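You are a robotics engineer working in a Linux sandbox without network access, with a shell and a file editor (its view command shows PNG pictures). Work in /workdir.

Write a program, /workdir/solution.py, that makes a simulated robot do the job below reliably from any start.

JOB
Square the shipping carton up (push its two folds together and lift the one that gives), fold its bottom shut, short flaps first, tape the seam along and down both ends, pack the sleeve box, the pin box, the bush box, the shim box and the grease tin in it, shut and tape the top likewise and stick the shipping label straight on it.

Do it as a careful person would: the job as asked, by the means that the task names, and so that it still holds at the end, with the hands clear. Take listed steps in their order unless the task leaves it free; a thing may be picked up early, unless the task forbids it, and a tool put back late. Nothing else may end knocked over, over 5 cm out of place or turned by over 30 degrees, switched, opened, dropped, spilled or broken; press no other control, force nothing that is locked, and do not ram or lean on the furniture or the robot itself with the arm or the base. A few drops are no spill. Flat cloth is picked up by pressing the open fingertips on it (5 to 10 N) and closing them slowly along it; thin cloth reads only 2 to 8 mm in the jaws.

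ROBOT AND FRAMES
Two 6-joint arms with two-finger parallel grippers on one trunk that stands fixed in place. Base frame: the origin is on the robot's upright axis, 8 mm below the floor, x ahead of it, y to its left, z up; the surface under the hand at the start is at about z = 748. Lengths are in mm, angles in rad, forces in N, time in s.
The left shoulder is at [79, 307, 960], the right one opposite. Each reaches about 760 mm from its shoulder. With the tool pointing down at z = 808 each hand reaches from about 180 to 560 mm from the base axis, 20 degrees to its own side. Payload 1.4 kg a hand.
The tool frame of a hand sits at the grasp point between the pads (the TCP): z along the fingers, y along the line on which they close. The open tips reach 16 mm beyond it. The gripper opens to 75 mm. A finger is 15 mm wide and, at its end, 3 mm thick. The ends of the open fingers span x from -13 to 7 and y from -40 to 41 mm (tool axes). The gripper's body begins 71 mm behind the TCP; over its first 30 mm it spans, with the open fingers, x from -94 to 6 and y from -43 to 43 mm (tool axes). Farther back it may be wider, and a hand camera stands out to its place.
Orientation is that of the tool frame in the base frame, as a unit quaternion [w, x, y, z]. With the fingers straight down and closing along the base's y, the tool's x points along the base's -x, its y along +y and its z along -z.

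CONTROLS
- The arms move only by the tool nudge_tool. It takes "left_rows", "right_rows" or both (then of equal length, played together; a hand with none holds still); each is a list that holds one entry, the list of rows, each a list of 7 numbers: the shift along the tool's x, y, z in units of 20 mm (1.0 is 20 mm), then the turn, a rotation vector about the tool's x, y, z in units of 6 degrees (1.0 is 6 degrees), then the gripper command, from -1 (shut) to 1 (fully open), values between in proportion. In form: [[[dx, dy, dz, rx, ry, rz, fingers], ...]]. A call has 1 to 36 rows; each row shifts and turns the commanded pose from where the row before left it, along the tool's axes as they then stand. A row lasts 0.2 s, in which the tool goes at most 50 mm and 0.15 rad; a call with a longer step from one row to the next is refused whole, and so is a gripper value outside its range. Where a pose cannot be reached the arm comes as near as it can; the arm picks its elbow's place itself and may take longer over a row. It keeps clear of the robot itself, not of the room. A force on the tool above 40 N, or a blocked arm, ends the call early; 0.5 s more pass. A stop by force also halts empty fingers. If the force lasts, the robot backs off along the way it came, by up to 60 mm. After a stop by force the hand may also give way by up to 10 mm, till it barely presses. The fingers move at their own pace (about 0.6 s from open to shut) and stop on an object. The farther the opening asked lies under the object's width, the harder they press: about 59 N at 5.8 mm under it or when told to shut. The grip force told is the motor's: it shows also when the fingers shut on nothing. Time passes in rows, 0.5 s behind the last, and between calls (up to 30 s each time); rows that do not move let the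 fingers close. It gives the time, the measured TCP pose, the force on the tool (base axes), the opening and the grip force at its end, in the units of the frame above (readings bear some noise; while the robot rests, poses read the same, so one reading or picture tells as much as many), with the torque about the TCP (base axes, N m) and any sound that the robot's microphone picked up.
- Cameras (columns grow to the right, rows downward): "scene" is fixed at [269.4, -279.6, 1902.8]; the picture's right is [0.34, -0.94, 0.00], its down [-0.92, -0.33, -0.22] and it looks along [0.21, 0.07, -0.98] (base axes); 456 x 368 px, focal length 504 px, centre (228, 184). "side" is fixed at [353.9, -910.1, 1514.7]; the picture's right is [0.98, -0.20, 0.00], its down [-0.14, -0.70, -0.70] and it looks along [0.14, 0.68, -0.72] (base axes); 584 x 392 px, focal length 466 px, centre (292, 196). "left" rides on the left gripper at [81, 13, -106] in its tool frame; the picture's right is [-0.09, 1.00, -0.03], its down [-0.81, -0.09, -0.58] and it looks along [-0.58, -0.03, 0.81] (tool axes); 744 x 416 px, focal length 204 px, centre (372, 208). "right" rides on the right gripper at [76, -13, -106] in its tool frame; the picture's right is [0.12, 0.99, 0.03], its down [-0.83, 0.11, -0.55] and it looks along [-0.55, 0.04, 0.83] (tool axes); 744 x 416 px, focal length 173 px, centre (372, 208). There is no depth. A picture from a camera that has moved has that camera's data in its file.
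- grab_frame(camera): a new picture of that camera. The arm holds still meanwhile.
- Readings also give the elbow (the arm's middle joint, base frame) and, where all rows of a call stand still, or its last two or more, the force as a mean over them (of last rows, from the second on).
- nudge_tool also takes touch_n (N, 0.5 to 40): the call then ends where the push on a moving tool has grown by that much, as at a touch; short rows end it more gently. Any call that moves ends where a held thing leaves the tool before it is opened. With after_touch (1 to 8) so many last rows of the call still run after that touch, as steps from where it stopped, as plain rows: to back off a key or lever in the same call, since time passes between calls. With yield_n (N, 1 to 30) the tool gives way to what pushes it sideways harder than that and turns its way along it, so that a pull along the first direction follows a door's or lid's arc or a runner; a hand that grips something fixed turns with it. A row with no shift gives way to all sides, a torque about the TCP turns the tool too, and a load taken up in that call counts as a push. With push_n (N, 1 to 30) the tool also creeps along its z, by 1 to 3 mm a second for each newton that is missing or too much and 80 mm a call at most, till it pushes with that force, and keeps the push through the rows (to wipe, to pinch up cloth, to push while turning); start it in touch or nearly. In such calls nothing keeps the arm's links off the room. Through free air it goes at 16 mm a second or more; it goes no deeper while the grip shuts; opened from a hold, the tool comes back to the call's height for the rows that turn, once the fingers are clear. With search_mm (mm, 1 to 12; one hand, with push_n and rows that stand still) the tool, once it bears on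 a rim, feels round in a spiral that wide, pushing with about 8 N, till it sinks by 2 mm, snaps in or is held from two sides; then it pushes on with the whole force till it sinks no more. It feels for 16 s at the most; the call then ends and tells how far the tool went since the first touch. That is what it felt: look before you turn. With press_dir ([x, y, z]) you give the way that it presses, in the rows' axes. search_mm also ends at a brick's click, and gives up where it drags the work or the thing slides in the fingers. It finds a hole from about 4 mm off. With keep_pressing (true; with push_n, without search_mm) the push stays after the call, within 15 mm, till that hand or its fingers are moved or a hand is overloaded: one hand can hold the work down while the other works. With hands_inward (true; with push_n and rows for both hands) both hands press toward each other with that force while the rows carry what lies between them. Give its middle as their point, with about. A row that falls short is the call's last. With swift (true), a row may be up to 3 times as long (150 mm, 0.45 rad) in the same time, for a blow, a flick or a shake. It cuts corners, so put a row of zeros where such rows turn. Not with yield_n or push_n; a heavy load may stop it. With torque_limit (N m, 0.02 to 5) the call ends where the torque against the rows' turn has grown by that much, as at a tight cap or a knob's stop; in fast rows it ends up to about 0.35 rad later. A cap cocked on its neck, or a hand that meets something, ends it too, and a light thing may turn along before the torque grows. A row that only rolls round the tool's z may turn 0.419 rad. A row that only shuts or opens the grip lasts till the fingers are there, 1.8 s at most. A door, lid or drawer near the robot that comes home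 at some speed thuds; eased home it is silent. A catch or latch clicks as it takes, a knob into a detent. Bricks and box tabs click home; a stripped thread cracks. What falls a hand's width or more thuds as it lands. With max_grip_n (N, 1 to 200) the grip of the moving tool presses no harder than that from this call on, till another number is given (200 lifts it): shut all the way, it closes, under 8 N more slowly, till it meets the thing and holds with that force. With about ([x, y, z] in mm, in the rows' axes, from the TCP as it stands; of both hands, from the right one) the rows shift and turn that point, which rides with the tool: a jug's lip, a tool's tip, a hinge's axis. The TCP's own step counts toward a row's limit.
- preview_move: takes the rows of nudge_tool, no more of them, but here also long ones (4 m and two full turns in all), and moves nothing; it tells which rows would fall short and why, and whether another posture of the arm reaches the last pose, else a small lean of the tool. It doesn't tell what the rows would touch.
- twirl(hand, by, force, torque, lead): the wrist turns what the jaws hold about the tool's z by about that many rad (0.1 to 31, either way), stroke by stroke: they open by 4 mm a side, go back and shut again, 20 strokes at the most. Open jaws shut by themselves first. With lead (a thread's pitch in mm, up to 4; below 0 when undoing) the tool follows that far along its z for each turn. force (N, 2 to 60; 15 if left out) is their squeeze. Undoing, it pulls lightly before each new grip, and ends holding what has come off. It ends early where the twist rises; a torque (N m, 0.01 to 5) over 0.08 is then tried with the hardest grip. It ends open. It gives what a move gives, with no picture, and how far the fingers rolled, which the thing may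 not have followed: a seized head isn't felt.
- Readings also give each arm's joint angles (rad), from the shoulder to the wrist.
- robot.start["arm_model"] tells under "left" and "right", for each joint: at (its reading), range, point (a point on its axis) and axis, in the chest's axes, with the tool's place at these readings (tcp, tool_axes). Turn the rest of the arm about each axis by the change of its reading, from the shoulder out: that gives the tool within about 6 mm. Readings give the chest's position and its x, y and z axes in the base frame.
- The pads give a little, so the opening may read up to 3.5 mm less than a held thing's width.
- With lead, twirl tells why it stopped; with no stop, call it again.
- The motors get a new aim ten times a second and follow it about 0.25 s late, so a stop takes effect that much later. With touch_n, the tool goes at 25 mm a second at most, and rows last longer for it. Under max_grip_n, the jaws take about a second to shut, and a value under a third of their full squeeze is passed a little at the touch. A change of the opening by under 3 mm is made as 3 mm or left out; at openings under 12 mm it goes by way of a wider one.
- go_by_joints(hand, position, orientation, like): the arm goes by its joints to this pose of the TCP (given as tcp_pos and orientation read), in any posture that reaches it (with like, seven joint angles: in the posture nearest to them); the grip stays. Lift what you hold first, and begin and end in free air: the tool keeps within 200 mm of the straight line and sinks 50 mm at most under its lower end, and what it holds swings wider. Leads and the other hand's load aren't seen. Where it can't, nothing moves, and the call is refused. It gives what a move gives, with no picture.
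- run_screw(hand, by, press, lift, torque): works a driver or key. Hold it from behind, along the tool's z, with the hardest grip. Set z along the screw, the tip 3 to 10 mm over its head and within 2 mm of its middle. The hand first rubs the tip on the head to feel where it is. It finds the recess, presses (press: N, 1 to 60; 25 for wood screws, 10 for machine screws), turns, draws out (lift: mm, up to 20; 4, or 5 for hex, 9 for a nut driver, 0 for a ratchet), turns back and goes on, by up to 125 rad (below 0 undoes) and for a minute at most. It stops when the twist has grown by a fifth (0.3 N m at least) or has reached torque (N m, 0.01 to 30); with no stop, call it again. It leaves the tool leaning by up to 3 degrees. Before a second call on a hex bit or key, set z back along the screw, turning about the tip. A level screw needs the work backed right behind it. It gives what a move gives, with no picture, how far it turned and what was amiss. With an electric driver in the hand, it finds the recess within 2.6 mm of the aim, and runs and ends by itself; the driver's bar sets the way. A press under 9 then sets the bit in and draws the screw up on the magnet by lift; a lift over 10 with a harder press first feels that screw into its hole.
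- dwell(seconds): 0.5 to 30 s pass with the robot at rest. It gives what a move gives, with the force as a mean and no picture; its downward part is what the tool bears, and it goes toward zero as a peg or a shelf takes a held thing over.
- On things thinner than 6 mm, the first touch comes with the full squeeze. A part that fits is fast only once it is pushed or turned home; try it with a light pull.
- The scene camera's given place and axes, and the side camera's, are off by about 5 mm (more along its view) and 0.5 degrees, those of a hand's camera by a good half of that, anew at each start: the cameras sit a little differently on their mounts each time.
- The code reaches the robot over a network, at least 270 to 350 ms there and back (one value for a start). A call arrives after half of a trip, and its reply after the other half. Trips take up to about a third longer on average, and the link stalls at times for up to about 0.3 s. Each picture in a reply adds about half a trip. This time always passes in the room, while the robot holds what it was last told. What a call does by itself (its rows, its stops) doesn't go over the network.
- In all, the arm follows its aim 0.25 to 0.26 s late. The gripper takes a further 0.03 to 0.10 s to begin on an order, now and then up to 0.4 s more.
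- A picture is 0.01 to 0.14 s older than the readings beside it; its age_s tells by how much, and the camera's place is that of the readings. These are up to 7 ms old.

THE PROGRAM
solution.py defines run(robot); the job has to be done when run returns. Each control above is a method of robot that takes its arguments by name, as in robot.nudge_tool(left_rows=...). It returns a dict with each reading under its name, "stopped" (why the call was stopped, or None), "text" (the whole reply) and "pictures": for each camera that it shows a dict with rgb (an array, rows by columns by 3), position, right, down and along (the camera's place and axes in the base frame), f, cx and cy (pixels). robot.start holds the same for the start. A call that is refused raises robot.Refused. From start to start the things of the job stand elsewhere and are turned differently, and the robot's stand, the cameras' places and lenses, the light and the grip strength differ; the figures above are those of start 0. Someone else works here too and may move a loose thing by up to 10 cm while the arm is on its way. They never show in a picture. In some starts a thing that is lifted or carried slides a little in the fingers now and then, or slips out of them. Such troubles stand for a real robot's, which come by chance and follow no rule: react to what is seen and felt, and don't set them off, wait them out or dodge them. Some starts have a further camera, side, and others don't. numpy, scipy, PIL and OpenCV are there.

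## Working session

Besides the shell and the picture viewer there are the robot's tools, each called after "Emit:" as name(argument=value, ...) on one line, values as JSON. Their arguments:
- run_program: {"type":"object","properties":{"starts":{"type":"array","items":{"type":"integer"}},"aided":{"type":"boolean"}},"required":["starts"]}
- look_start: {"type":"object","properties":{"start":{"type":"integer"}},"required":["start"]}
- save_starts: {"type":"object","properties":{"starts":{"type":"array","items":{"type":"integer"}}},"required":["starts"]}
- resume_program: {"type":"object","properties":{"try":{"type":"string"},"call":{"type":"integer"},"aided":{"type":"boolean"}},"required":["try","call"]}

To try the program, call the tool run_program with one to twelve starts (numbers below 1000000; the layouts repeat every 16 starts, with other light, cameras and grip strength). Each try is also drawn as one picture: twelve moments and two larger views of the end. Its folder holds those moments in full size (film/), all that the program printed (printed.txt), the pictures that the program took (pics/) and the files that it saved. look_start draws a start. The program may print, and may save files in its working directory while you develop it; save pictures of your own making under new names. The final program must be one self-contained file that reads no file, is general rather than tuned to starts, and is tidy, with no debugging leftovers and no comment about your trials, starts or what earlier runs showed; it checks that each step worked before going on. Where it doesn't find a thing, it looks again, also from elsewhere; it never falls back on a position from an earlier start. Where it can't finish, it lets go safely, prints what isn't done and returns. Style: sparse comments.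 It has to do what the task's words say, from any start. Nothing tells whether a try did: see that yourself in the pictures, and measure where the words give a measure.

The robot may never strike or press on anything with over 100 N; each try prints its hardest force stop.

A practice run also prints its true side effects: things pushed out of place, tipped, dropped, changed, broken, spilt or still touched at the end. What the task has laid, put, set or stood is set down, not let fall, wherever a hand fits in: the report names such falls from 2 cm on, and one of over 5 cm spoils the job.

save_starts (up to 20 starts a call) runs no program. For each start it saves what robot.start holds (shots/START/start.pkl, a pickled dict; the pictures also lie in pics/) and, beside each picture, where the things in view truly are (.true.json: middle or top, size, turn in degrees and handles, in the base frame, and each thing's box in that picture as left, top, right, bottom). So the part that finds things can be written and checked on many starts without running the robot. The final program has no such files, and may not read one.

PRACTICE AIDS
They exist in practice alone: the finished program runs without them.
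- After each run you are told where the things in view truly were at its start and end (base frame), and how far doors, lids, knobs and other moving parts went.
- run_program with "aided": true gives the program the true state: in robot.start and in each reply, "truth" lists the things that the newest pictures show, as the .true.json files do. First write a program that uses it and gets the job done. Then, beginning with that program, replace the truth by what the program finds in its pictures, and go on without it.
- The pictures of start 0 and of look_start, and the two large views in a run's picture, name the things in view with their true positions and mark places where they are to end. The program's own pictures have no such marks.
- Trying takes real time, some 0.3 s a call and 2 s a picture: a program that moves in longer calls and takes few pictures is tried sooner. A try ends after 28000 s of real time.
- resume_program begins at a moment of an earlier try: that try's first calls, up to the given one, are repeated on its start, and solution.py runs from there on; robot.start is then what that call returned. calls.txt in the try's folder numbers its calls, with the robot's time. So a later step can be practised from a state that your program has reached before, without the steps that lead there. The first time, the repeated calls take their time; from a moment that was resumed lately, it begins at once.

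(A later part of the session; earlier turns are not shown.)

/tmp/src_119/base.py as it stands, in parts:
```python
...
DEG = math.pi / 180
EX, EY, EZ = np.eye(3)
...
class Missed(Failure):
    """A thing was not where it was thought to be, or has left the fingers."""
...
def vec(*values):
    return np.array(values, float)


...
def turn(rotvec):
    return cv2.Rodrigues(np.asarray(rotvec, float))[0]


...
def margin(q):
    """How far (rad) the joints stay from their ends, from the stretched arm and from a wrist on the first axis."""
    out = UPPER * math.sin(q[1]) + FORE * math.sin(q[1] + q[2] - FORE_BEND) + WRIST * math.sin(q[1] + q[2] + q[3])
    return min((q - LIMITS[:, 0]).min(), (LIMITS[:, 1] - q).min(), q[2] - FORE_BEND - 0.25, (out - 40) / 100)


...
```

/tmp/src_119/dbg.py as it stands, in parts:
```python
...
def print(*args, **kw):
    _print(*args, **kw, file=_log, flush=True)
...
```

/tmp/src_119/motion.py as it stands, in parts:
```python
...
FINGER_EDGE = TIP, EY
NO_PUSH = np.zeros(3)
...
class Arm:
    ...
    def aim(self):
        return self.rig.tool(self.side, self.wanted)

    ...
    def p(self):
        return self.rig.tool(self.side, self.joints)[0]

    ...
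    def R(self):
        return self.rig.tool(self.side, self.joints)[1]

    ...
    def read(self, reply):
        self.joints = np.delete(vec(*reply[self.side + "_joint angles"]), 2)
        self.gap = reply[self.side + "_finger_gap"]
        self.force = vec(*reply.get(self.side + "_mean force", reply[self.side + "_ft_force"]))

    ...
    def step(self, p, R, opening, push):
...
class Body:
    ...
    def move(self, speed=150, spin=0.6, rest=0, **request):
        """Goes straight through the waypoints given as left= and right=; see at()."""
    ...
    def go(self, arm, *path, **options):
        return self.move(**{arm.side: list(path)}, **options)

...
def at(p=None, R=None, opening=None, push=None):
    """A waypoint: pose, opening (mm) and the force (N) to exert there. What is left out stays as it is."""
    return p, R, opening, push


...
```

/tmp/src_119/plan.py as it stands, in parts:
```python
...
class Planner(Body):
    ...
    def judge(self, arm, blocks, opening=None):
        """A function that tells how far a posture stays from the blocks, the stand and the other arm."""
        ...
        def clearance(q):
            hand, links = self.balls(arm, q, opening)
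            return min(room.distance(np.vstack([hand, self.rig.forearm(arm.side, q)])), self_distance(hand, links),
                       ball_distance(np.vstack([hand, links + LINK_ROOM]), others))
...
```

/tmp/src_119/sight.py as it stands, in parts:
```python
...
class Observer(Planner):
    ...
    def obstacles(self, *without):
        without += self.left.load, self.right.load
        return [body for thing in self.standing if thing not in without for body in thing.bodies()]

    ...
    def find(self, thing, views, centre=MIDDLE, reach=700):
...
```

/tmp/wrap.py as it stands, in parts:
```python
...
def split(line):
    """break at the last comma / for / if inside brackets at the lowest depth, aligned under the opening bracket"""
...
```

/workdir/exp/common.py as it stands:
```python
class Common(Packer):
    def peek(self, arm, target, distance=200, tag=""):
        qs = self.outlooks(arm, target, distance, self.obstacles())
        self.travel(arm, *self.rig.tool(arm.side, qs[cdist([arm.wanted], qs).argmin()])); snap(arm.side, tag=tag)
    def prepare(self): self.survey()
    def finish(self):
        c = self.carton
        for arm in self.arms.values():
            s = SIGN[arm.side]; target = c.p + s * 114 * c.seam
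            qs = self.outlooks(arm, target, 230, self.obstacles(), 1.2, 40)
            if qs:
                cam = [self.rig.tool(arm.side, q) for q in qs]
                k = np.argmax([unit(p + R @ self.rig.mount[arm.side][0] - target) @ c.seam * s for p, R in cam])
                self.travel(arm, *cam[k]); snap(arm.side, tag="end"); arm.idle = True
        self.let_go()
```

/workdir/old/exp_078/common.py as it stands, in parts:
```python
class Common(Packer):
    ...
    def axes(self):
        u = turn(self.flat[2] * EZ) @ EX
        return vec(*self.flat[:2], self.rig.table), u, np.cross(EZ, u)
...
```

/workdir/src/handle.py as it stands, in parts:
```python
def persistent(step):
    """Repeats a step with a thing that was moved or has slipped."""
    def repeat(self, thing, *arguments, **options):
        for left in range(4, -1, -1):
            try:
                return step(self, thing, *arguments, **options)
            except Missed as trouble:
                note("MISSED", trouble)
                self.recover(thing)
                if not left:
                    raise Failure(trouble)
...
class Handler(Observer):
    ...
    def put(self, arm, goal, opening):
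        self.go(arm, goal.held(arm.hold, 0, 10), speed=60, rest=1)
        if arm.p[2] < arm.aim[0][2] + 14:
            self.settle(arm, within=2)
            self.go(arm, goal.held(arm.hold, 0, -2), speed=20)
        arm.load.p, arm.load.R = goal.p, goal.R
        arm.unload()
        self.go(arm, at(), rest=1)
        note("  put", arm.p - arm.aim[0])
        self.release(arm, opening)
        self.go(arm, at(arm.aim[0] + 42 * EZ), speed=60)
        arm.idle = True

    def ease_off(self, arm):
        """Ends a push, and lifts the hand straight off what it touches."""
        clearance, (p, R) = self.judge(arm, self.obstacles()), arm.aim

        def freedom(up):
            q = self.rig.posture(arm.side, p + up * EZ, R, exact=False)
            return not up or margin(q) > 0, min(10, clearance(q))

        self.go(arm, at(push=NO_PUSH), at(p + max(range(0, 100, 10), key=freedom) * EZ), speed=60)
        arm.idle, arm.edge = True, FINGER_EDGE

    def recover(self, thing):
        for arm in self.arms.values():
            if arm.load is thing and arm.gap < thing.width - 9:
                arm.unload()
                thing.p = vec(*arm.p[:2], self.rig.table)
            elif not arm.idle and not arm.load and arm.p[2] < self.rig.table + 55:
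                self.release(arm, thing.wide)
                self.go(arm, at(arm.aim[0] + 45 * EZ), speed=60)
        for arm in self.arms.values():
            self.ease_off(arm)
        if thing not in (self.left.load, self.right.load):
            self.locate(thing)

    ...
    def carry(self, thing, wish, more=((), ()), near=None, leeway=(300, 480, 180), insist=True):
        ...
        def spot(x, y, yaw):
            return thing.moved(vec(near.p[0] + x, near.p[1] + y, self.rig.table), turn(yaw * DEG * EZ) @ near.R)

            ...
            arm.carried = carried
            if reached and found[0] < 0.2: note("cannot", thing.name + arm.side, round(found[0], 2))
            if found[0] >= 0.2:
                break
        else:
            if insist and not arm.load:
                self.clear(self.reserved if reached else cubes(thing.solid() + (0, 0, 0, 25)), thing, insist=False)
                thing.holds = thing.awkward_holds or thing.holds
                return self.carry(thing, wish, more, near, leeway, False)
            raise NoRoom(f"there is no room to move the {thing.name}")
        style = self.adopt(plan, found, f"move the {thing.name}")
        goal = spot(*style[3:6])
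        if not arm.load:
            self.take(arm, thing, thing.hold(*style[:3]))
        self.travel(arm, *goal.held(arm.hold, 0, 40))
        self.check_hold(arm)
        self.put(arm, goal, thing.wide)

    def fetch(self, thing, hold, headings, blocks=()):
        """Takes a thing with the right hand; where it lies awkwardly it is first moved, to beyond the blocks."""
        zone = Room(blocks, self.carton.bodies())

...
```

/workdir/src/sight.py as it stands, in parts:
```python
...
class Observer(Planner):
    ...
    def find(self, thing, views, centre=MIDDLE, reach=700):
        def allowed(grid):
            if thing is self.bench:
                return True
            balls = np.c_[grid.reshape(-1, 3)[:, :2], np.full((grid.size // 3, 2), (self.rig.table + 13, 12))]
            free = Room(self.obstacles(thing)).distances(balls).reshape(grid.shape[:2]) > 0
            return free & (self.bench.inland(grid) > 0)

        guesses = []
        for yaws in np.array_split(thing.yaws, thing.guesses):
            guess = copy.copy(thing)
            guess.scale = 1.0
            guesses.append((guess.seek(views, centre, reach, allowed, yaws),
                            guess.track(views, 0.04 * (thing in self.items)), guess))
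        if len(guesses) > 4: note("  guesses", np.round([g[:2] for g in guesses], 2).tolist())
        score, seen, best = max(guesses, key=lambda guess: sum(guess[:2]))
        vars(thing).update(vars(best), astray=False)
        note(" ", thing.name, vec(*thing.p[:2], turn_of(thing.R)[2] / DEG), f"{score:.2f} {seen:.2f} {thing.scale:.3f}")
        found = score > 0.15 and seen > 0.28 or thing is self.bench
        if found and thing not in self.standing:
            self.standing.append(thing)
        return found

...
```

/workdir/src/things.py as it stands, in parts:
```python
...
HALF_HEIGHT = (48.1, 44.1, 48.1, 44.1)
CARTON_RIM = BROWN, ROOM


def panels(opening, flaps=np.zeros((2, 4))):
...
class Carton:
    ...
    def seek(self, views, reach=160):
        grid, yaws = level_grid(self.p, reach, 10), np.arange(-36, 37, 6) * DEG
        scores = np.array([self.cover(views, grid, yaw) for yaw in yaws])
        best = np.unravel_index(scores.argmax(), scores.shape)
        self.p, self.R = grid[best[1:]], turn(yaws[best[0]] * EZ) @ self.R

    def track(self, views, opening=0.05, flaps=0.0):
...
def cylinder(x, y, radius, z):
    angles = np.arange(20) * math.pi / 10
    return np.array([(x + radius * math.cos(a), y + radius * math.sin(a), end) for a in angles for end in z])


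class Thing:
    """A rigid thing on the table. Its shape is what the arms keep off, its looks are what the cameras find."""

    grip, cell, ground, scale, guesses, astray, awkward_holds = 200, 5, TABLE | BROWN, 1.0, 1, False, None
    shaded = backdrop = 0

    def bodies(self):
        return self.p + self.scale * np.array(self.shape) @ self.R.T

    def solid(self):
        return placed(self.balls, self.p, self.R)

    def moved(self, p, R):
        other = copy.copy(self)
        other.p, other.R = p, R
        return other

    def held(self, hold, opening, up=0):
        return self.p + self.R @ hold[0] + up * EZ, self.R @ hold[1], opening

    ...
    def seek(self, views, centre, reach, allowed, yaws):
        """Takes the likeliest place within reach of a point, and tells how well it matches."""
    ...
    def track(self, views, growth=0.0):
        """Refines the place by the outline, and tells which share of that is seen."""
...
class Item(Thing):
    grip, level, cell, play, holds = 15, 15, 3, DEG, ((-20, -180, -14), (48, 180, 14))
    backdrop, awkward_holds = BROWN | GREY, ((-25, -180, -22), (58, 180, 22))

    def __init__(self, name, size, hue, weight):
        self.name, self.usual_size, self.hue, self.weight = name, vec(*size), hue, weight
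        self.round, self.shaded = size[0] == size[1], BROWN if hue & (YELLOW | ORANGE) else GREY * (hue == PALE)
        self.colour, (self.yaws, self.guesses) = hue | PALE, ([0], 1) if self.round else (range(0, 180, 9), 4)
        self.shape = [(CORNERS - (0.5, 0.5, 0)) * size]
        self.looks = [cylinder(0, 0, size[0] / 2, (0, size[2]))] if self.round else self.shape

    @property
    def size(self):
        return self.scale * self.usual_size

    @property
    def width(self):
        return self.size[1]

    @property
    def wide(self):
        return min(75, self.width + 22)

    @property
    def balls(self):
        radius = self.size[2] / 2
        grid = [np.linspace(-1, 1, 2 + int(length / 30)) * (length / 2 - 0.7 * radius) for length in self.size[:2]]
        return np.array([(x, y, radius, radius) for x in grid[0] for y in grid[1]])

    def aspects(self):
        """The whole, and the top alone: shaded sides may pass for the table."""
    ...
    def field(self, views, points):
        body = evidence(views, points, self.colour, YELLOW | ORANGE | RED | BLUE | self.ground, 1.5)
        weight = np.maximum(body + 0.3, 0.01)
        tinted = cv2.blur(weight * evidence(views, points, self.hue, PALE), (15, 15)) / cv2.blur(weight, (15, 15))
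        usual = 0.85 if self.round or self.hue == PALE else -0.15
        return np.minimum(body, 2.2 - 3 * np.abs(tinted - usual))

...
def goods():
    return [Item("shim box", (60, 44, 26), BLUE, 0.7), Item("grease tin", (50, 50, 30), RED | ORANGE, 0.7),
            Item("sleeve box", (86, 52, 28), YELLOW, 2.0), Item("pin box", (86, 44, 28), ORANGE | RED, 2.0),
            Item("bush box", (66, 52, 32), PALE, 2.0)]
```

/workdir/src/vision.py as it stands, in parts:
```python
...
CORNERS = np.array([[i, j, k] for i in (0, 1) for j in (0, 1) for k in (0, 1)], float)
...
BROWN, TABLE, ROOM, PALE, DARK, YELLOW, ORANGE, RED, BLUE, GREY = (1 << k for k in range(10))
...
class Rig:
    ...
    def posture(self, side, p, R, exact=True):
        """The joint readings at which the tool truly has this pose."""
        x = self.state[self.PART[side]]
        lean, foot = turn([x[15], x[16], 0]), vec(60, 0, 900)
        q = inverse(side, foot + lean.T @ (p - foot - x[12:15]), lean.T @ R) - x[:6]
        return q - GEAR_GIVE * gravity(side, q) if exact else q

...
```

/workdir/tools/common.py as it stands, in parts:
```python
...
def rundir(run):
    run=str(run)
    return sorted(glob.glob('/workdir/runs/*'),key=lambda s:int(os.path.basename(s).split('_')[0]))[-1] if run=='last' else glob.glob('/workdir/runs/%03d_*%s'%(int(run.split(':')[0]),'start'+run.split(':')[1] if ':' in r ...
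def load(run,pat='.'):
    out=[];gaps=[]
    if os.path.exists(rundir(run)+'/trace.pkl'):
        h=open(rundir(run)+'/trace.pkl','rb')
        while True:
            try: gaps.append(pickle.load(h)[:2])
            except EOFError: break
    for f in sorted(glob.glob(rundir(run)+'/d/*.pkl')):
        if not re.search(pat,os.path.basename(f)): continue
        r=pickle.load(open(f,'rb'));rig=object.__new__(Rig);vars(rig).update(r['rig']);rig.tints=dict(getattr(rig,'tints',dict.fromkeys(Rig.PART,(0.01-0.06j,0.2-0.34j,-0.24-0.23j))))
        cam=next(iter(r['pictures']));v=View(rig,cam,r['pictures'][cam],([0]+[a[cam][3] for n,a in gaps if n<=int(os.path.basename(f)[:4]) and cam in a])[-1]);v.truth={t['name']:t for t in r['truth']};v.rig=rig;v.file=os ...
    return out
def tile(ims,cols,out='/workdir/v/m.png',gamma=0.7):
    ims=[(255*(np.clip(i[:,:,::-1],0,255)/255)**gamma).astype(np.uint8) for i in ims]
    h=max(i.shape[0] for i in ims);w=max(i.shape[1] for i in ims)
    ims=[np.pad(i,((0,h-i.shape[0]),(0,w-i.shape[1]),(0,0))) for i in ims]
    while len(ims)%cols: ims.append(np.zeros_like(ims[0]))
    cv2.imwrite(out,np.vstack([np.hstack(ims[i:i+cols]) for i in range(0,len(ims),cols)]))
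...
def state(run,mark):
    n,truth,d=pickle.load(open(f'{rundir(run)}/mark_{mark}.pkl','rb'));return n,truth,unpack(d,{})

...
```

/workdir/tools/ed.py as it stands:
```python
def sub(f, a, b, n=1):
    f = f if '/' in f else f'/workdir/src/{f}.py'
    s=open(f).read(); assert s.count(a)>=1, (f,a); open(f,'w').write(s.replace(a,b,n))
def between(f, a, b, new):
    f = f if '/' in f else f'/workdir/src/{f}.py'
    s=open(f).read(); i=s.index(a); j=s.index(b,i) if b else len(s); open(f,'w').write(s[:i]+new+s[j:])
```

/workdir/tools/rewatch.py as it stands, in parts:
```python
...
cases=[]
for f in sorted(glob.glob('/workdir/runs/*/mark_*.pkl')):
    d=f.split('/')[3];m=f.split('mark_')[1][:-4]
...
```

```bash
cd /workdir && cat /tmp/v.py; cat > /tmp/a.py <<'E'
exec(open('/workdir/tools/common.py').read())
vs=load('123:250','^06(07|10|12|14)')
for v in vs: print(v.file, v.truth.get('shim box'))
tile([v.rgb for v in vs],2)
E
OMP_NUM_THREADS=1 python3 /tmp/a.py; cat src/motion.py
```

```text
exec(open('/workdir/tools/common.py').read())
V=load(sys.argv[1],sys.argv[2]);ims=[]
for v in V:
    x0,y0,x1,y1=map(int,sys.argv[3:7]) if len(sys.argv)>3 else (0,0,744,416)
    sc=float(sys.argv[7]) if len(sys.argv)>7 else .8
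    ims+=[cv2.resize(i[y0:y1,x0:x1].astype(np.float32),None,fx=sc,fy=sc) for i in (v.rgb,paint(v))]
tile(ims,max(2,int(1300/ims[0].shape[1])//2*2))
0607_right {'name': 'shim box', 'centre': [464.0, 108.0, 767.0], 'size': [61.0, 45.0, 26.0], 'yaw': 69.0, 'tilt': 90, 'foot_top_z': [745.0, 790.0]}
0610_left {'name': 'shim box', 'centre': [464.0, 108.0, 767.0], 'size': [61.0, 45.0, 26.0], 'yaw': 69.0, 'tilt': 90, 'foot_top_z': [745.0, 790.0]}
0612_right {'name': 'shim box', 'centre': [464.0, 108.0, 767.0], 'size': [61.0, 45.0, 26.0], 'yaw': 69.0, 'tilt': 90, 'foot_top_z': [745.0, 790.0]}
0614_left {'name': 'shim box', 'centre': [464.0, 108.0, 767.0], 'size': [61.0, 45.0, 26.0], 'yaw': 69.0, 'tilt': 90, 'foot_top_z': [745.0, 790.0]}
TIP = vec(2, 0, 15.5)
FINGER_EDGE = TIP, EY
NO_PUSH = np.zeros(3)
MOST_STRAIN = 0.37


class Arm:
    """One arm's wanted pose, and the command that gets the soft joints there against friction and load."""

    idle, edge, load = False, FINGER_EDGE, None

    def __init__(self, side, rig, reply):
        self.side, self.rig = side, rig
        self.read(reply)
        self.opening = self.gap
        self.unload()
        self.relax()

    @property
    def aim(self):
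        return self.rig.tool(self.side, self.wanted)

    @property
    def p(self):
        return self.rig.tool(self.side, self.joints)[0]

    @property
    def R(self):
        return self.rig.tool(self.side, self.joints)[1]

    @property
    def tip(self):
        return self.p + self.R @ self.edge[0]

    def read(self, reply):
        self.joints = np.delete(vec(*reply[self.side + "_joint angles"]), 2)
        self.gap = reply[self.side + "_finger_gap"]
        self.force = vec(*reply.get(self.side + "_mean force", reply[self.side + "_ft_force"]))

    def unload(self):
        self.load, self.burden, self.carried = None, (0.0, np.zeros(3)), np.zeros((0, 4))

    def relax(self):
        self.push = np.zeros(3)
        self.wanted = self.command = self.joints
        self.lead = np.zeros(6)

    def friction(self):
        load = np.abs(gravity(self.side, self.wanted))
        return (vec(5, 4, 4, 7, 7, 9) + vec(0, 1.9, 1.7, 5, 22, 0) * load) / 1000

    def step(self, p, R, opening, push):
        q = self.rig.posture(self.side, p, R)
        band = np.maximum(self.friction(), np.abs(self.lead) - 0.3 * np.abs(q - self.wanted))
        self.lead = np.clip(self.lead + 5 * (q - self.wanted), -band, band)
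        ahead = WRIST_DELAY * (q - self.wanted)
        self.wanted, self.opening, self.push, self.idle = q, opening, push, False
        strain = self.strain(q, R, push)
        strain /= max(1, np.abs(strain).max() / MOST_STRAIN)
        return np.r_[np.clip(q + ahead + self.lead + strain, *(LIMITS + (0.02, -0.02)).T), opening]

    def strain(self, q, R, push):
        weight, centre = self.burden
        wrench = np.r_[push + weight * EZ, cross(R @ centre, weight * EZ) + cross(R @ self.edge[0], push)]
        return wrench @ jacobian(self.side, q) / 1000 * (1 / STIFFNESS + GEAR_GIVE)

    def relief(self):
        """The share of the load's weight that the arm does not bear."""
        strain = self.strain(self.wanted, self.aim[1], NO_PUSH)
        return (self.joints - self.wanted) @ strain / (strain @ strain)

    def correct(self):
        miss = self.wanted - self.joints
        lead = np.where(miss * self.lead > 0, self.lead + miss, 0.7 * np.sign(miss) * self.friction())
        lead = np.sign(miss) * np.clip(np.abs(lead), 0.7 * self.friction(), 3 * self.friction() + 0.01)
        self.lead = np.where(np.abs(miss) > vec(2, 2, 2, 4, 4, 10) / 1000, lead, self.lead)

    def row(self, order):
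        (p, R), (p2, R2) = forward(self.side, self.command), forward(self.side, order)
        return [*(R.T @ (p2 - p) / 20).tolist(), *(turn_of(R.T @ R2) / (6 * DEG)).tolist(),
                float(np.clip(order[6] / 37.5 - 1, -1, 1))]


class Body:
    def __init__(self, robot):
        self.robot, self.last, self.heard = robot, robot.start, []
        self.rig = Rig(robot.start)
        self.arms = {side: Arm(side, self.rig, robot.start) for side in SIGN}
        self.left, self.right = self.arms["left"], self.arms["right"]

    def play(self, tracks, **options):
        """Plays equally long lists of (position, rotation, opening, push); gives the reason of a stop."""
        arms = [self.arms[side] for side in tracks]
        rows = []
        for steps in zip(*tracks.values()):
            orders = [arm.step(*step) for arm, step in zip(arms, steps)]
            whole = np.array([arm.row(order) for arm, order in zip(arms, orders)])
            size = np.linalg.norm(whole[:, :6].reshape(-1, 2, 3), axis=2) / (2.35, 1.35)
            for remaining in range(1 + int(size.max()), 0, -1):
                rows.append([])
                for arm, order in zip(arms, orders):
                    part = np.r_[arm.command + (order[:6] - arm.command) / remaining, order[6]]
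                    rows[-1].append(arm.row(part))
                    arm.command = part[:6]
        for first in range(0, len(rows), 36):
            batch = zip(*rows[first:first + 36])
            self.last = self.robot.nudge_tool(**{side + "_rows": [list(own)] for side, own in zip(tracks, batch)},
                                              **options)
            self.heard += re.findall(r"\b(?:rip|snap)\b", self.last["text"])
            for arm in self.arms.values():
                arm.read(self.last)
            stop = self.last["stopped"] or "out of reach" * ("out of reach" in self.last["text"])
            if stop:
                self.anchor()
            for arm in self.arms.values():
                if arm.load and arm.gap < arm.load.width - 9:
                    raise Missed(f"the {arm.load.name} has slipped out of the fingers")
            if stop:
                return stop

    def anchor(self):
        """Makes the commands known again: they drift over many rows, and are lost where a call is cut short."""
        for arm in self.arms.values():
            arm.relax()
            p, R = forward(arm.side, arm.command)
            quaternion = np.roll(Rotation.from_matrix(R).as_quat(), 1)
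            with contextlib.suppress(self.robot.Refused):
                arm.read(self.robot.go_by_joints(hand=arm.side, position=p.tolist(), orientation=quaternion.tolist(),
                                                 like=np.insert(arm.command, 2, 0).tolist()))

    def move(self, speed=150, spin=0.6, rest=0, **request):
        """Goes straight through the waypoints given as left= and right=; see at()."""
        paths = {side: request.pop(side) for side in SIGN if side in request}
        paths = {side: [path] if isinstance(path, tuple) else path for side, path in paths.items()}
        tracks = {side: [] for side in paths}
        here = {side: (*self.arms[side].aim, self.arms[side].opening, self.arms[side].push) for side in paths}
        for k in range(max(map(len, paths.values()))):
            goal = {side: [old if new is None else new
                           for old, new in zip(here[side], at(*path[min(k, len(path) - 1)]))]
                    for side, path in paths.items()}
            twist = {side: turn_of(here[side][1].T @ goal[side][1]) for side in paths}
            seconds = max(max(np.linalg.norm(goal[s][0] - here[s][0]) / speed, np.linalg.norm(twist[s]) / spin,
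                              np.linalg.norm(goal[s][3] - here[s][3]) / 20) for s in paths)
            count = max(1, math.ceil(seconds / 0.2 - 1e-6))
            for side in paths:
                (p, R, _, push), (p2, _, opening, push2) = here[side], goal[side]
                tracks[side] += [(p + t * (p2 - p), R @ turn(t * twist[side]), opening, push + t * (push2 - push))
                                 for t in np.arange(1, count + 1) / count]
            here = goal
        return self.play({side: track + track[-1:] * rest for side, track in tracks.items()}, **request)

    def go(self, arm, *path, **options):
        return self.move(**{arm.side: list(path)}, **options)

    def both(self, path, **options):
        return self.move(**{side: [poses[side] for poses in path] for side in SIGN}, **options)

    def grip(self, arm, opening, **options):
        return self.go(arm, at(opening=opening), **options)

    def release(self, arm, opening):
        """Opens the fingers once the arm is slack, so that it does not spring."""
        for _ in range(2):
            if np.linalg.norm(arm.p - arm.aim[0]) > 7:
                self.go(arm, at(arm.p, arm.R), speed=60, rest=1)
        self.grip(arm, opening, max_grip_n=200)

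    def settle(self, *arms, within=1.5, tries=4):
        for _ in range(tries):
            arms = [arm for arm in arms if np.linalg.norm(arm.p - arm.aim[0]) > within]
            if not arms:
                break
            for arm in arms:
                arm.correct()
            self.move(rest=1, **{arm.side: at() for arm in arms})

    def swing(self, **paths):
        """Goes through free air by these waypoints, with evenly turning joints."""
        tracks = {}
        for side, path in paths.items():
            q, opening, track = self.arms[side].wanted, self.arms[side].opening, []
            for point in [path] if isinstance(path, tuple) else path:
                p, R, new, _ = at(*point)
                opening = opening if new is None else new
                change = self.rig.posture(side, p, R) - q
                twists = np.array([jacobian(side, q + t * change) @ change for t in (0, 0.5, 1)])
                count = 1 + int((np.linalg.norm(twists.reshape(3, 2, 3), axis=2) / (44, 0.13)).max())
                track += [(*self.rig.tool(side, q + t * change), opening, np.zeros(3))
                          for t in np.arange(1, count + 1) / count]
                q = q + change
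            tracks[side] = track
        count = max(map(len, tracks.values())) + 2
        return self.play({side: track + track[-1:] * (count - len(track)) for side, track in tracks.items()})


def at(p=None, R=None, opening=None, push=None):
    """A waypoint: pose, opening (mm) and the force (N) to exert there. What is left out stays as it is."""
    return p, R, opening, push


def hand(ahead, tilt=0.0, lean=0.0, roll=0.0):
    """The tool pointing down, rolled, leant to the left and then tilted toward the level direction ahead (degrees)."""
    slanted = frame(EZ, ahead) @ turn(-tilt * DEG * EY) @ turn(lean * DEG * EX)
    return slanted @ turn(math.pi * EY) @ turn(roll * DEG * EZ)


def tip_at(point, R, opening=0, tip=TIP):
    return point - R @ tip, R, opening


def shifted(pose, shift):
    return (pose[0] + shift, *pose[1:])


def level(heading):
    return vec(math.cos(heading * DEG), math.sin(heading * DEG), 0)
```

View /workdir/v/m.png

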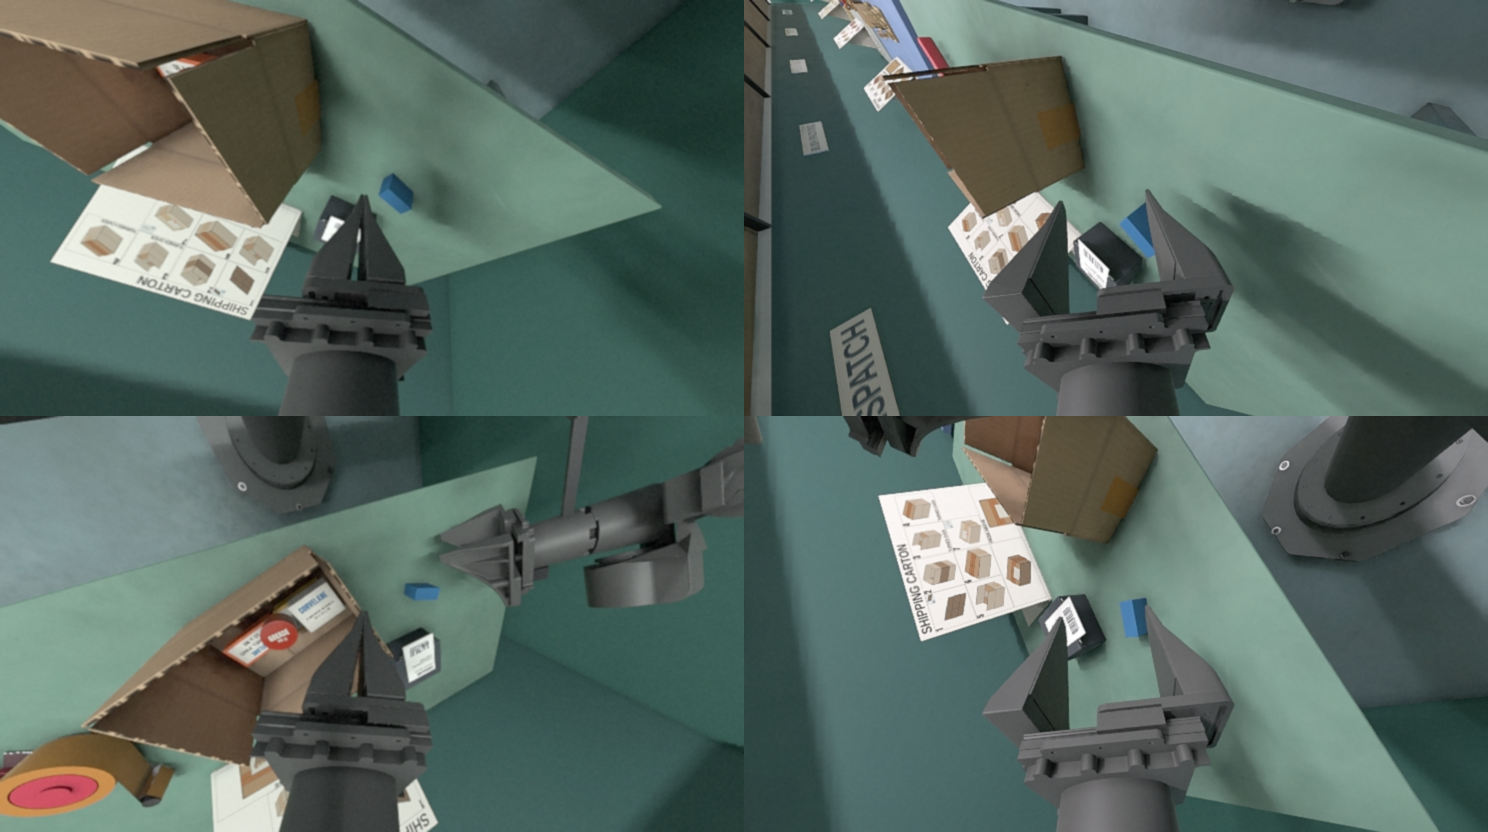

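```bash
cd /workdir && cat > /tmp/a.py <<'E'
exec(open('/workdir/tools/common.py').read())
vs=load('123:250','^0(490|499|509|518)')
tile([v.rgb for v in vs],2)
E
OMP_NUM_THREADS=1 python3 /tmp/a.py; grep -h "slipped\|SLIPPED" runs/1[012]*/log.txt | sort | uniq -c; sed -n 1,25p src/job.py; sed -n '/def take_gun/,/def stick(/p;/def stick_label/,$p' src/job.py; cat src/main.py
```

```text
      5 MISSED the bush box has slipped out of the fingers
      5 MISSED the grease tin has slipped out of the fingers
      2 MISSED the pin box has slipped out of the fingers
      4 MISSED the shim box has slipped out of the fingers
      4 MISSED the sleeve box has slipped out of the fingers
     10 MISSED the tape gun has slipped out of the fingers
def roller_at(point, pull, lean, hold):
    """The tool's pose for the gun's roller at this point, with the handle leant (degrees) the way of the pull."""
    down = -math.cos(lean * DEG) * EZ - math.sin(lean * DEG) * pull
    R = frame(cross(EZ, pull), down)
    return point + R @ (hold[0] - ROLLER), R @ hold[1], 0


def roller_edge(hold):
    return (ROLLER - hold[0]) @ hold[1], EZ @ hold[1]


def attempts(done, complaint, count=4):
    """Goes round till something is done."""
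    for attempt in range(count + 1):
        if done():
            return
        if attempt == count:
            raise Failure(complaint)
        yield attempt


WORK = Gun.hold(20, 180)
FINGER_RIDGES = np.array([(x, y, -40) for x in (0, -35) for y in (-9, 9)])


    def take_gun(self, gun):
        self.fetch(gun, lambda heading: WORK, (180, 180), self.reserved)
        self.right.idle = True

    @persistent
    def stick(self, label):
    def stick_label(self):
        self.stick(self.label)

    def lay_out(self):
        """Decides where the carton is to be folded and taped, and clears that part of the table."""
        self.home = copy.copy(self.gun)
        far = max(0, 77 - self.bench.inland(vec(400, -170, 0)))
        self.spot = vec(420 + far, far - 185, 6 - far / 8)
        self.tape_spot = vec(452 + far / 2, min(-215, self.label.p[1] - 205), 40)
        ghost = Carton(self.carton.p, self.carton.R, 90)
        ghost.flaps[0] = 90 * DEG
        self.reserved = [block(vec(0, -440, self.rig.table), 800 * EX, 560 * EY, 100 * EZ)]
        self.clear(cubes(ghost.placed(*self.spot, self.rig.table, 270).solid() + (0, 0, 0, 55)), self.gun)

    def stand_up(self, turned=0):
        spot = self.spot + (0, 0, turned)
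        for _ in attempts(lambda: not self.carton.lying, "the carton does not stand up"):
            self.tip_up(*spot)
        self.shift(*spot, 35)

    def turn_for_tape(self):
        self.shift(*self.tape_spot)

    @persistent
    def seal(self, gun, put_away):
        carton = self.carton
        if self.right.load:
            self.set_aside(gun)
        self.watch()
        with contextlib.suppress(NoRoom):
            self.turn_for_tape()
        self.take_gun(gun)
        ajar = copy.deepcopy(carton)
        self.tape()
        put_away(gun)
        self.watch(ajar, flaps=0.1)
        if carton.flaps[carton.upper, ::2].min() < 65 * DEG:
            raise Missed("the tape does not hold")

    def seal_bottom(self):
        self.seal(self.gun, self.set_aside)

    def seal_top(self):
        self.seal(self.gun, self.return_gun)

    def turn_over(self):
        carton, spot = self.carton, vec(max(440, self.spot[0]), -200, 8)
        spot += self.site(carton.placed(*spot, self.rig.table), Packer.lay_over, (-25, -110, -10), (40, 50, 12))
        self.spot += self.site(carton.placed(*self.spot, self.rig.table, 180), Packer.turn_for_tape,
                               (-25, -55, -6), (25, 10, 6), 0.25)
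        for _ in attempts(lambda: carton.upper, "the carton does not turn over"):
            self.shift(*spot)
            self.lay_over()
            if carton.lying:
                self.stand_up(12)

    def return_gun(self, gun):
        home = self.home
        try:
            for _ in attempts(lambda: not self.right.load and np.abs(gun.solid() - home.solid()).max() < 40,
                              "it slips"):
                self.put_back(gun, home)
                self.locate(gun)
        except Failure as trouble:
            print(f"The tape gun is not back in its place: {trouble}.")
            if self.right.load:
                self.set_aside(gun)
def run(robot):
    packer = Packer(robot)
    steps = [("finding the things", packer.survey), ("clearing a place", packer.lay_out),
             ("squaring the carton", packer.square), ("standing it up", packer.stand_up),
             ("folding the bottom", packer.shut), ("taping the bottom", packer.seal_bottom),
             ("turning it over", packer.turn_over), ("packing", packer.pack), ("folding the top", packer.shut),
             ("taping the top", packer.seal_top), ("labelling", packer.stick_label)]
    for k, (_, step) in enumerate(steps):
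        try:
            step()
            packer.anchor()
        except Exception as trouble:
            print(f"Stopped because {trouble}. Not done: {', '.join(name for name, _ in steps[k:])}.")
            break
    packer.let_go()
```

View /workdir/v/m.png

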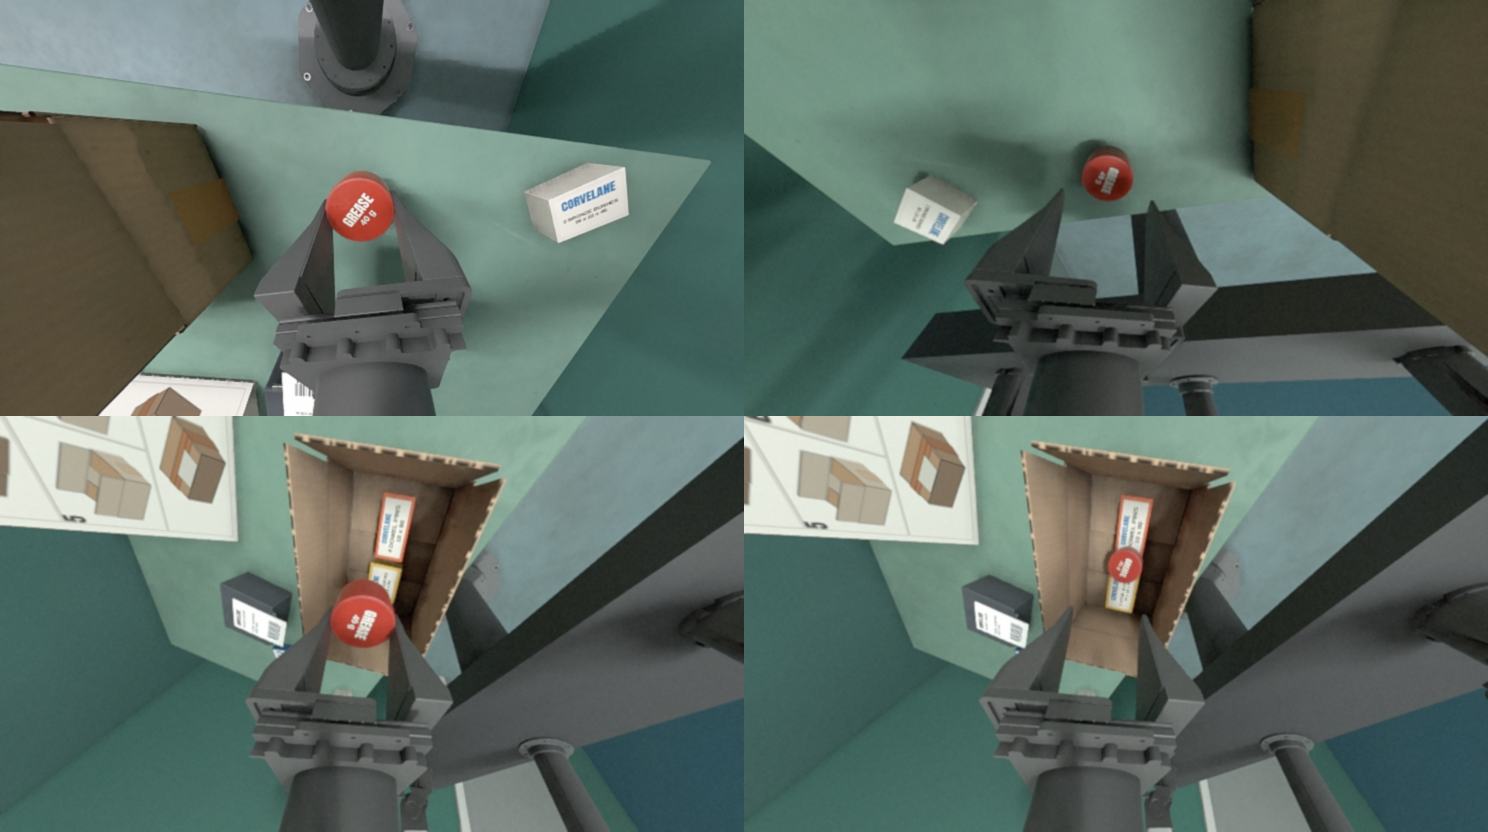

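```bash
cd /workdir && rm -rf /tmp/src_123 && cp -r src /tmp/src_123 && cat > /tmp/e.py <<'E'
exec(open('/workdir/tools/ed.py').read())
sub('things','''    shaded = backdrop = 0

''','''    shaded = backdrop = 0
    fallen = on_edge = False

''')
sub('things','''    def held(self, hold, opening, up=0):''','''    def postures(self):
        return [copy.copy(self)]

    def laid(self, p, R):
        """The thing as it is let go at this place; one that stands on its edge leans enough to settle flat."""
        if not self.on_edge:
            return self.moved(p, R)
        return self.moved(p + self.width / 2 * math.sin(TOPPLE) * EZ, R @ turn(TOPPLE * EX))

    def held(self, hold, opening, up=0):''')
sub('things','''CARTON_RIM = BROWN, ROOM
''','''CARTON_RIM = BROWN, ROOM
TOPPLE = 48 * DEG
''')
between('things','''    grip, level, cell, play, holds = 15, 15, 3, DEG''','''    @property
    def size(self):''','''    grip, level, cell, play, holds = 15, 15, 3, DEG, ((-20, -180, -14), (48, 180, 14))
    backdrop, awkward_holds = BROWN | GREY, ((-25, -180, -22), (58, 180, 22))

    def __init__(self, name, size, hue, weight):
        self.name, self.hue, self.colour, self.weight = name, hue, hue | PALE, weight
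        self.shaded = BROWN if hue & (YELLOW | ORANGE) else GREY * (hue == PALE)
        self.labelled = size[0] != size[1] and hue != PALE
        self.form = (CORNERS - 0.5 if size[0] != size[1] else cylinder(0, 0, 0.5, (-0.5, 0.5))) * size
        self.stand([0, 1, 2])

    def stand(self, axes):
        """Has the item's own axes lie along, across and upright."""
        size = self.usual_size = np.ptp(self.form, axis=0)[axes].round()
        self.on_edge, self.round = axes[2] != 2, size[0] == size[1]
        self.yaws, self.guesses = ([0], 1) if self.round else (range(0, 180, 9), 4)
        self.shape, self.looks = [(CORNERS - (0.5, 0.5, 0)) * size], [self.form[:, axes] + size[2] / 2 * EZ]
        return self

    def postures(self):
        return [copy.copy(self).stand(axes) for axes in ([0, 1, 2], [0, 2, 1], [1, 2, 0])[:3 if self.on_edge else 1]]

''')
sub('things','''        usual = 0.85 if self.round or self.hue == PALE else -0.15
''','''        usual = np.clip(tinted, -0.15, 0.85 if self.fallen else -0.15) if self.labelled else 0.85
''')
sub('sight','''        for yaws in np.array_split(thing.yaws, thing.guesses):
            guess = copy.copy(thing)
            guess.scale = 1.0
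            guesses.append((guess.seek(views, centre, reach, allowed, yaws),
                            guess.track(views, 0.04 * (thing in self.items)), guess))
''','''        for posture in thing.postures():
            for yaws in np.array_split(posture.yaws, posture.guesses):
                guess = copy.copy(posture)
                guess.scale = 1.0
                guesses.append((guess.seek(views, centre, reach, allowed, yaws),
                                guess.track(views, 0.04 * (thing in self.items)), guess))
''')
sub('things','''        return [copy.copy(self)]
''','''        return [self]
''')
sub('sight','''key=lambda guess: sum(guess[:2]))''','''key=lambda guess: sum(guess[:2]) - 0.15 * guess[2].on_edge)''')
sub('sight','''{thing.scale:.3f}")''','''{thing.scale:.3f}", "EDGE" * thing.on_edge)''')
sub('handle','''                thing.p = vec(*arm.p[:2], self.rig.table)
''','''                thing.p, thing.fallen, thing.on_edge = vec(*arm.p[:2], self.rig.table), True, thing in self.items
''')
sub('handle','''            try:
                return step(self, thing, *arguments, **options)
''','''            try:
                if thing.on_edge:
                    self.relocate(thing, lambda place: [])
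                    raise Missed(f"the {thing.name} has landed on its edge")
                return step(self, thing, *arguments, **options)
''')
sub('handle','''    @persistent
    def carry(self, thing, wish''','''    def relocate(self, thing, wish''')
sub('handle','''            return thing.moved(vec(near.p[0] + x''','''            return thing.laid(vec(near.p[0] + x''')
sub('handle','''return self.carry(thing, wish, more, near, leeway, False)''','''return self.relocate(thing, wish, more, near, leeway, False)''')
sub('handle','''        self.put(arm, goal, thing.wide)

    def fetch''','''        self.put(arm, goal, thing.wide)

    carry = persistent(relocate)

    def fetch''')
sub('handle','''at(arm.aim[0] + 42 * EZ), speed=60)''','''at(arm.aim[0] + 42 * goal.R[:, 2]), speed=60)''')
between('handle','''    def ease_off(self, arm):''','''    def recover(self, thing):''','''    def ease_off(self):
        """Ends the pushes together, and lifts each hand straight off what it touches."""
        self.move(left=at(push=NO_PUSH), right=at(push=NO_PUSH))
        for arm in self.arms.values():
            clearance, (p, R) = self.judge(arm, self.obstacles()), arm.aim

            def freedom(up):
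                q = self.rig.posture(arm.side, p + up * EZ, R, exact=False)
                return not up or margin(q) > 0, min(10, clearance(q))

            self.go(arm, at(p + max(range(0, 100, 10), key=freedom) * EZ), speed=60)
            arm.idle, arm.edge = True, FINGER_EDGE

''')
sub('handle','''        for arm in self.arms.values():
            self.ease_off(arm)
''','''        self.ease_off()
''')
E
python3 /tmp/e.py; cat tools/ed.py; grep -n "ease_off" src/*.py; sed -n '/def withdraw/,/^$/p' src/plan.py; sed -n '/def travel/,/^$/p' src/plan.py
```

```text
def sub(f, a, b, n=1):
    f = f if '/' in f else f'/workdir/src/{f}.py'
    s=open(f).read(); assert s.count(a)>=1, (f,a); open(f,'w').write(s.replace(a,b,n))
def between(f, a, b, new):
    f = f if '/' in f else f'/workdir/src/{f}.py'
    s=open(f).read(); i=s.index(a); j=s.index(b,i) if b else len(s); open(f,'w').write(s[:i]+new+s[j:])
src/handle.py:145:    def ease_off(self):
src/handle.py:166:        self.ease_off()
src/handle.py:253:        for step in (self.ease_off, lambda arm: arm.load and self.set_aside(arm.load), self.withdraw):
    def withdraw(self, *arms):
        for arm in arms:
            s = SIGN[arm.side]
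            home = vec(270, -430 * s, 1000)
            if np.linalg.norm(arm.aim[0] - home) > 20:
                self.travel(arm, home, turn(-0.45 * s * EZ) @ turn(2.9 * EY))
    def travel(self, arm, p, R, opening=None, blocks=None):
        """Goes round everything to a pose."""
        goal, partner = self.rig.posture(arm.side, p, R), self.partner(arm)
        if margin(goal) < -0.1:
            raise Failure(f"the {arm.side} arm does not reach {p.round()}")
        arm.idle = False
        for attempt in range(3):
            gap = ball_distance(np.vstack(self.balls(arm, goal)), np.vstack(self.balls(partner, partner.wanted)))
            if partner.idle and (attempt or gap < 50):
                self.withdraw(partner)
            clearance = self.judge(arm, self.obstacles() if blocks is None else blocks, opening)
            path = clearance(goal) > -6 and self.route(arm, goal, clearance, attempt)
            if path and not self.swing(**{arm.side: [(*self.rig.tool(arm.side, q), opening) for q in path]}):
                return
            note("travel again", arm.side, bool(path), round(clearance(arm.wanted)), round(clearance(goal)))
        raise Failure(f"the {arm.side} arm finds no free way to {p.round()}")
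```

```bash
cd /workdir && cat > /tmp/e.py <<'E'
exec(open('/workdir/tools/ed.py').read())
sub('things','[:3 if self.on_edge else 1]','[:3 if self.fallen else 1]')
sub('handle','''thing.p, thing.fallen, thing.on_edge = vec(*arm.p[:2], self.rig.table), True, thing in self.items''','''thing.p, thing.fallen = vec(*arm.p[:2], self.rig.table), True''')
between('handle','''        for step in (self.ease_off, lambda''','','''        steps = [(self.ease_off,), *((self.set_aside, arm.load) for arm in self.arms.values() if arm.load),
                 (self.withdraw, self.left), (self.withdraw, self.right)]
        for step, *arguments in steps if self.standing else ():
            with contextlib.suppress(Failure, self.robot.Refused):
                step(*arguments)
''')
E
python3 /tmp/e.py; cat tools/refind2.py; grep -l "\(box\|tin\) has slipped" runs/1[012]*/log.txt runs/09*/log.txt
```

```text
#!/usr/bin/env python3
"""refind2.py k n : relearn tints + find all on calibration pictures; prints least scores and shifts"""
exec(open('/workdir/tools/common.py').read())
if os.environ.get('X'): exec(open(os.environ['X']).read())
runs=list({os.path.basename(os.path.dirname(f)).split('start')[1]:os.path.basename(os.path.dirname(f)).replace('_start',':') for f in sorted(glob.glob('/workdir/runs/*/mark_prepare.pkl')) if int(f.split('/')[3][:3])>=86}.values())+['102:104']
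for a in sys.argv[1:] or runs:
    _,T,S=state(a,'prepare' if os.path.exists(rundir(a)+'/mark_prepare.pkl') else 'fail');J=object.__new__(Packer);vars(J).update(vars(S));out=[]
    views=load(a,r'^00[0-5]')[:26]
    for side in SIGN:
        vs=[v for v in views[:6] if v.name==side];vs[0].rig.learn_tints(vs);J.rig.tints[side]=vs[0].rig.tints[side]
    for v in views: v.rig=J.rig;v.p,v.R=J.rig.eye(v,J.rig.state)
    old=[t.p for t in [J.label,J.gun]+J.items if hasattr(t,'p')]
    J.items=goods();J.standing=[J.carton]
    note=lambda *a: out.append([float(x) for x in a[3].split()[:2]]) if a[0]==' ' else 0
    J.find(J.bench,views,reach=1100)
    for it in [J.leaflet,J.label,J.gun]+J.items: J.find(it,views)
    out=np.array(out)*100
    print(a.split(':')[1],*out[:4].min(0).astype(int),*out[4:].min(0).astype(int),*out.mean(0).astype(int),'d%d'%max([0]+[np.linalg.norm(t.p-o) for t,o in zip([J.label,J.gun]+J.items,old)]),flush=True)
runs/100_start69/log.txt
runs/100_start84/log.txt
runs/104_start104/log.txt
runs/104_start5003/log.txt
runs/104_start5007/log.txt
runs/104_start97/log.txt
runs/107_start213/log.txt
runs/118_start233/log.txt
runs/119_start235/log.txt
runs/119_start239/log.txt
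runs/120_start242/log.txt
runs/120_start245/log.txt
runs/121_start243/log.txt
runs/123_start250/log.txt
runs/090_start35/log.txt
runs/091_start36/log.txt
runs/096_start48/log.txt
runs/097_start46/log.txt
runs/099_start73/log.txt
runs/099_start75/log.txt
```

```bash
cd /workdir && cat > tools/fallen.py <<'E'
#!/usr/bin/env python3
"""re-finds every slipped item on the first two pictures after the slip"""
exec(open('/workdir/tools/common.py').read())
for f in sorted(glob.glob('/workdir/runs/*/log.txt')):
    a=f.split('/')[3].replace('_start',':')
    if int(a[:3])<90: continue
    for n,name in re.findall(r'STOP (\d+)[^\n]*\nMISSED the (\w+ (?:box|tin)) has slipped',open(f).read()):
        marks=sorted(glob.glob(rundir(a)+'/mark_*.pkl'),key=os.path.getmtime)
        try: S=[s for s in (state(a,m.split('mark_')[1][:-4]) for m in marks)]
        except Exception as e: print(a,e);continue
        S=([s for s in S if s[0]<=int(n)] or S[:1])[-1][2]
        J=object.__new__(Packer);vars(J).update(vars(S))
        files=[os.path.basename(g)[:-4] for g in sorted(glob.glob(rundir(a)+'/d/*.pkl')) if int(os.path.basename(g)[:4])>int(n)][:2]
        views=load(a,'|'.join(files));J.rig=views[0].rig
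        T={**views[0].truth,**views[1].truth}
        if name not in T: print(a,name,'unseen');continue
        J.items=goods();J.standing=[J.bench,J.leaflet,J.label,J.carton];J.left.load=J.right.load=None
        for it in J.items:
            if it.name==name: thing=it
            elif it.name in T and T[it.name]['centre'][2]<J.rig.table+20: it.p=vec(*T[it.name]['centre'][:2],J.rig.table);it.R=turn(T[it.name].get('yaw',0)*DEG*EZ);J.standing.append(it)
        thing.fallen=True;out=[]
        note=lambda *x: out.append(x)
        ok=J.find(thing,views,vec(*T[name]['centre'])+(20,20,0),140)
        g=np.array(out[0][1]).sum(1)
        print(a,name,ok,thing.on_edge,T[name].get('tilt'),(thing.p[:2]-T[name]['centre'][:2]).round(),out[-1][3],'| flat %.2f edge %.2f end %.2f'%(g[:-8].max(),g[-8:-4].max(),g[-4:].max()),flush=True)
E
chmod +x tools/fallen.py; time OMP_NUM_THREADS=1 tools/fallen.py
```

```text
090:35 shim box True False 0 [  8. -12.] 0.61 0.82 0.943 | flat 1.43 edge 0.85 end 0.92
091:36 sleeve box True False 0 [-11.   1.] 0.45 0.54 1.061 | flat 0.99 edge 0.92 end 0.66
091:36 grease tin True False 0 [-11.   1.] 0.42 0.66 0.954 | flat 1.08 edge 0.83 end 0.83
096:48 sleeve box True False 0 [ 0. 11.] 0.56 0.92 0.984 | flat 1.48 edge 1.00 end 0.96
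096:48 pin box True False 0 [ 0. 12.] 0.48 0.63 1.005 | flat 1.11 edge 0.75 end 0.90
097:46 bush box True False 0 [ 4. -0.] 0.57 0.88 1.045 | flat 1.45 edge 1.06 end 0.89
099:73 grease tin True False 0 [-6. -4.] 0.66 0.80 0.966 | flat 1.46 edge 1.21 end 1.21
099:75 pin box True False 0 [-16.  -5.] 0.53 0.52 0.978 | flat 1.05 edge 0.72 end 0.59
099:75 pin box True False 0 [-18.  -2.] 0.52 0.62 0.976 | flat 1.14 edge 0.81 end 0.63
100:69 bush box True False 0 [ 2. -4.] 0.60 0.82 1.010 | flat 1.42 edge 0.99 end 1.00
100:84 grease tin True False 0 [-10.   2.] 0.57 0.95 0.949 | flat 1.52 edge 1.22 end 1.22
104:104 sleeve box True False 0 [12. -0.] 0.50 0.86 0.977 | flat 1.36 edge 0.72 end 0.89
104:5003 pin box True False 0 [-16.  -2.] 0.45 0.60 0.985 | flat 1.05 edge 0.81 end 0.83
104:5007 sleeve box True False 0 [1. 3.] 0.50 0.81 1.071 | flat 1.31 edge 0.97 end 0.68
104:97 bush box True False 0 [-6. -7.] 0.50 0.91 1.005 | flat 1.41 edge 1.04 end 0.96
104:97 shim box True False 0 [-5. -5.] 0.65 0.75 1.014 | flat 1.40 edge 0.87 end 1.19
104:97 shim box True False 0 [-3. -5.] 0.61 0.78 1.039 | flat 1.39 edge 1.02 end 1.02
107:213 grease tin True False 0 [-2. -3.] 0.64 1.01 1.039 | flat 1.65 edge 1.13 end 1.13
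118:233 bush box True False 0 [-3.  2.] 0.55 0.78 0.996 | flat 1.33 edge 1.21 end 0.92
119:235 shim box True False 0 [-8. -3.] 0.63 1.04 1.000 | flat 1.67 edge 1.03 end 1.28
119:239 sleeve box True False 0 [1. 5.] 0.50 0.91 1.068 | flat 1.41 edge 0.98 end 0.98
119:239 bush box True False 0 [3. 4.] 0.56 0.82 1.072 | flat 1.38 edge 1.03 end 1.06
120:242 pin box True False 0 [-6.  2.] 0.61 0.81 0.969 | flat 1.42 edge 1.06 end 0.85
120:242 grease tin True False 0 [-6.  4.] 0.64 0.95 1.020 | flat 1.59 edge 1.13 end 1.13
120:242 grease tin True False 0 [-4.  3.] 0.64 0.87 1.023 | flat 1.51 edge 1.08 end 1.08
120:245 bush box True False 0 [ 1. -0.] 0.60 0.94 1.026 | flat 1.54 edge 1.23 end 1.17
121:243 sleeve box True False 0 [  0. -11.] 0.39 0.98 0.925 | flat 1.37 edge 0.85 end 0.84
121:243 grease tin True False 0 [ -1. -10.] 0.57 0.70 1.017 | flat 1.27 edge 0.98 end 0.98
123:250 shim box True True 90 [ 8. -8.] 0.54 0.88 1.002 | flat 1.26 edge 1.42 end 1.05
real	0m14.276s
user	0m13.085s
sys	0m0.340s
```

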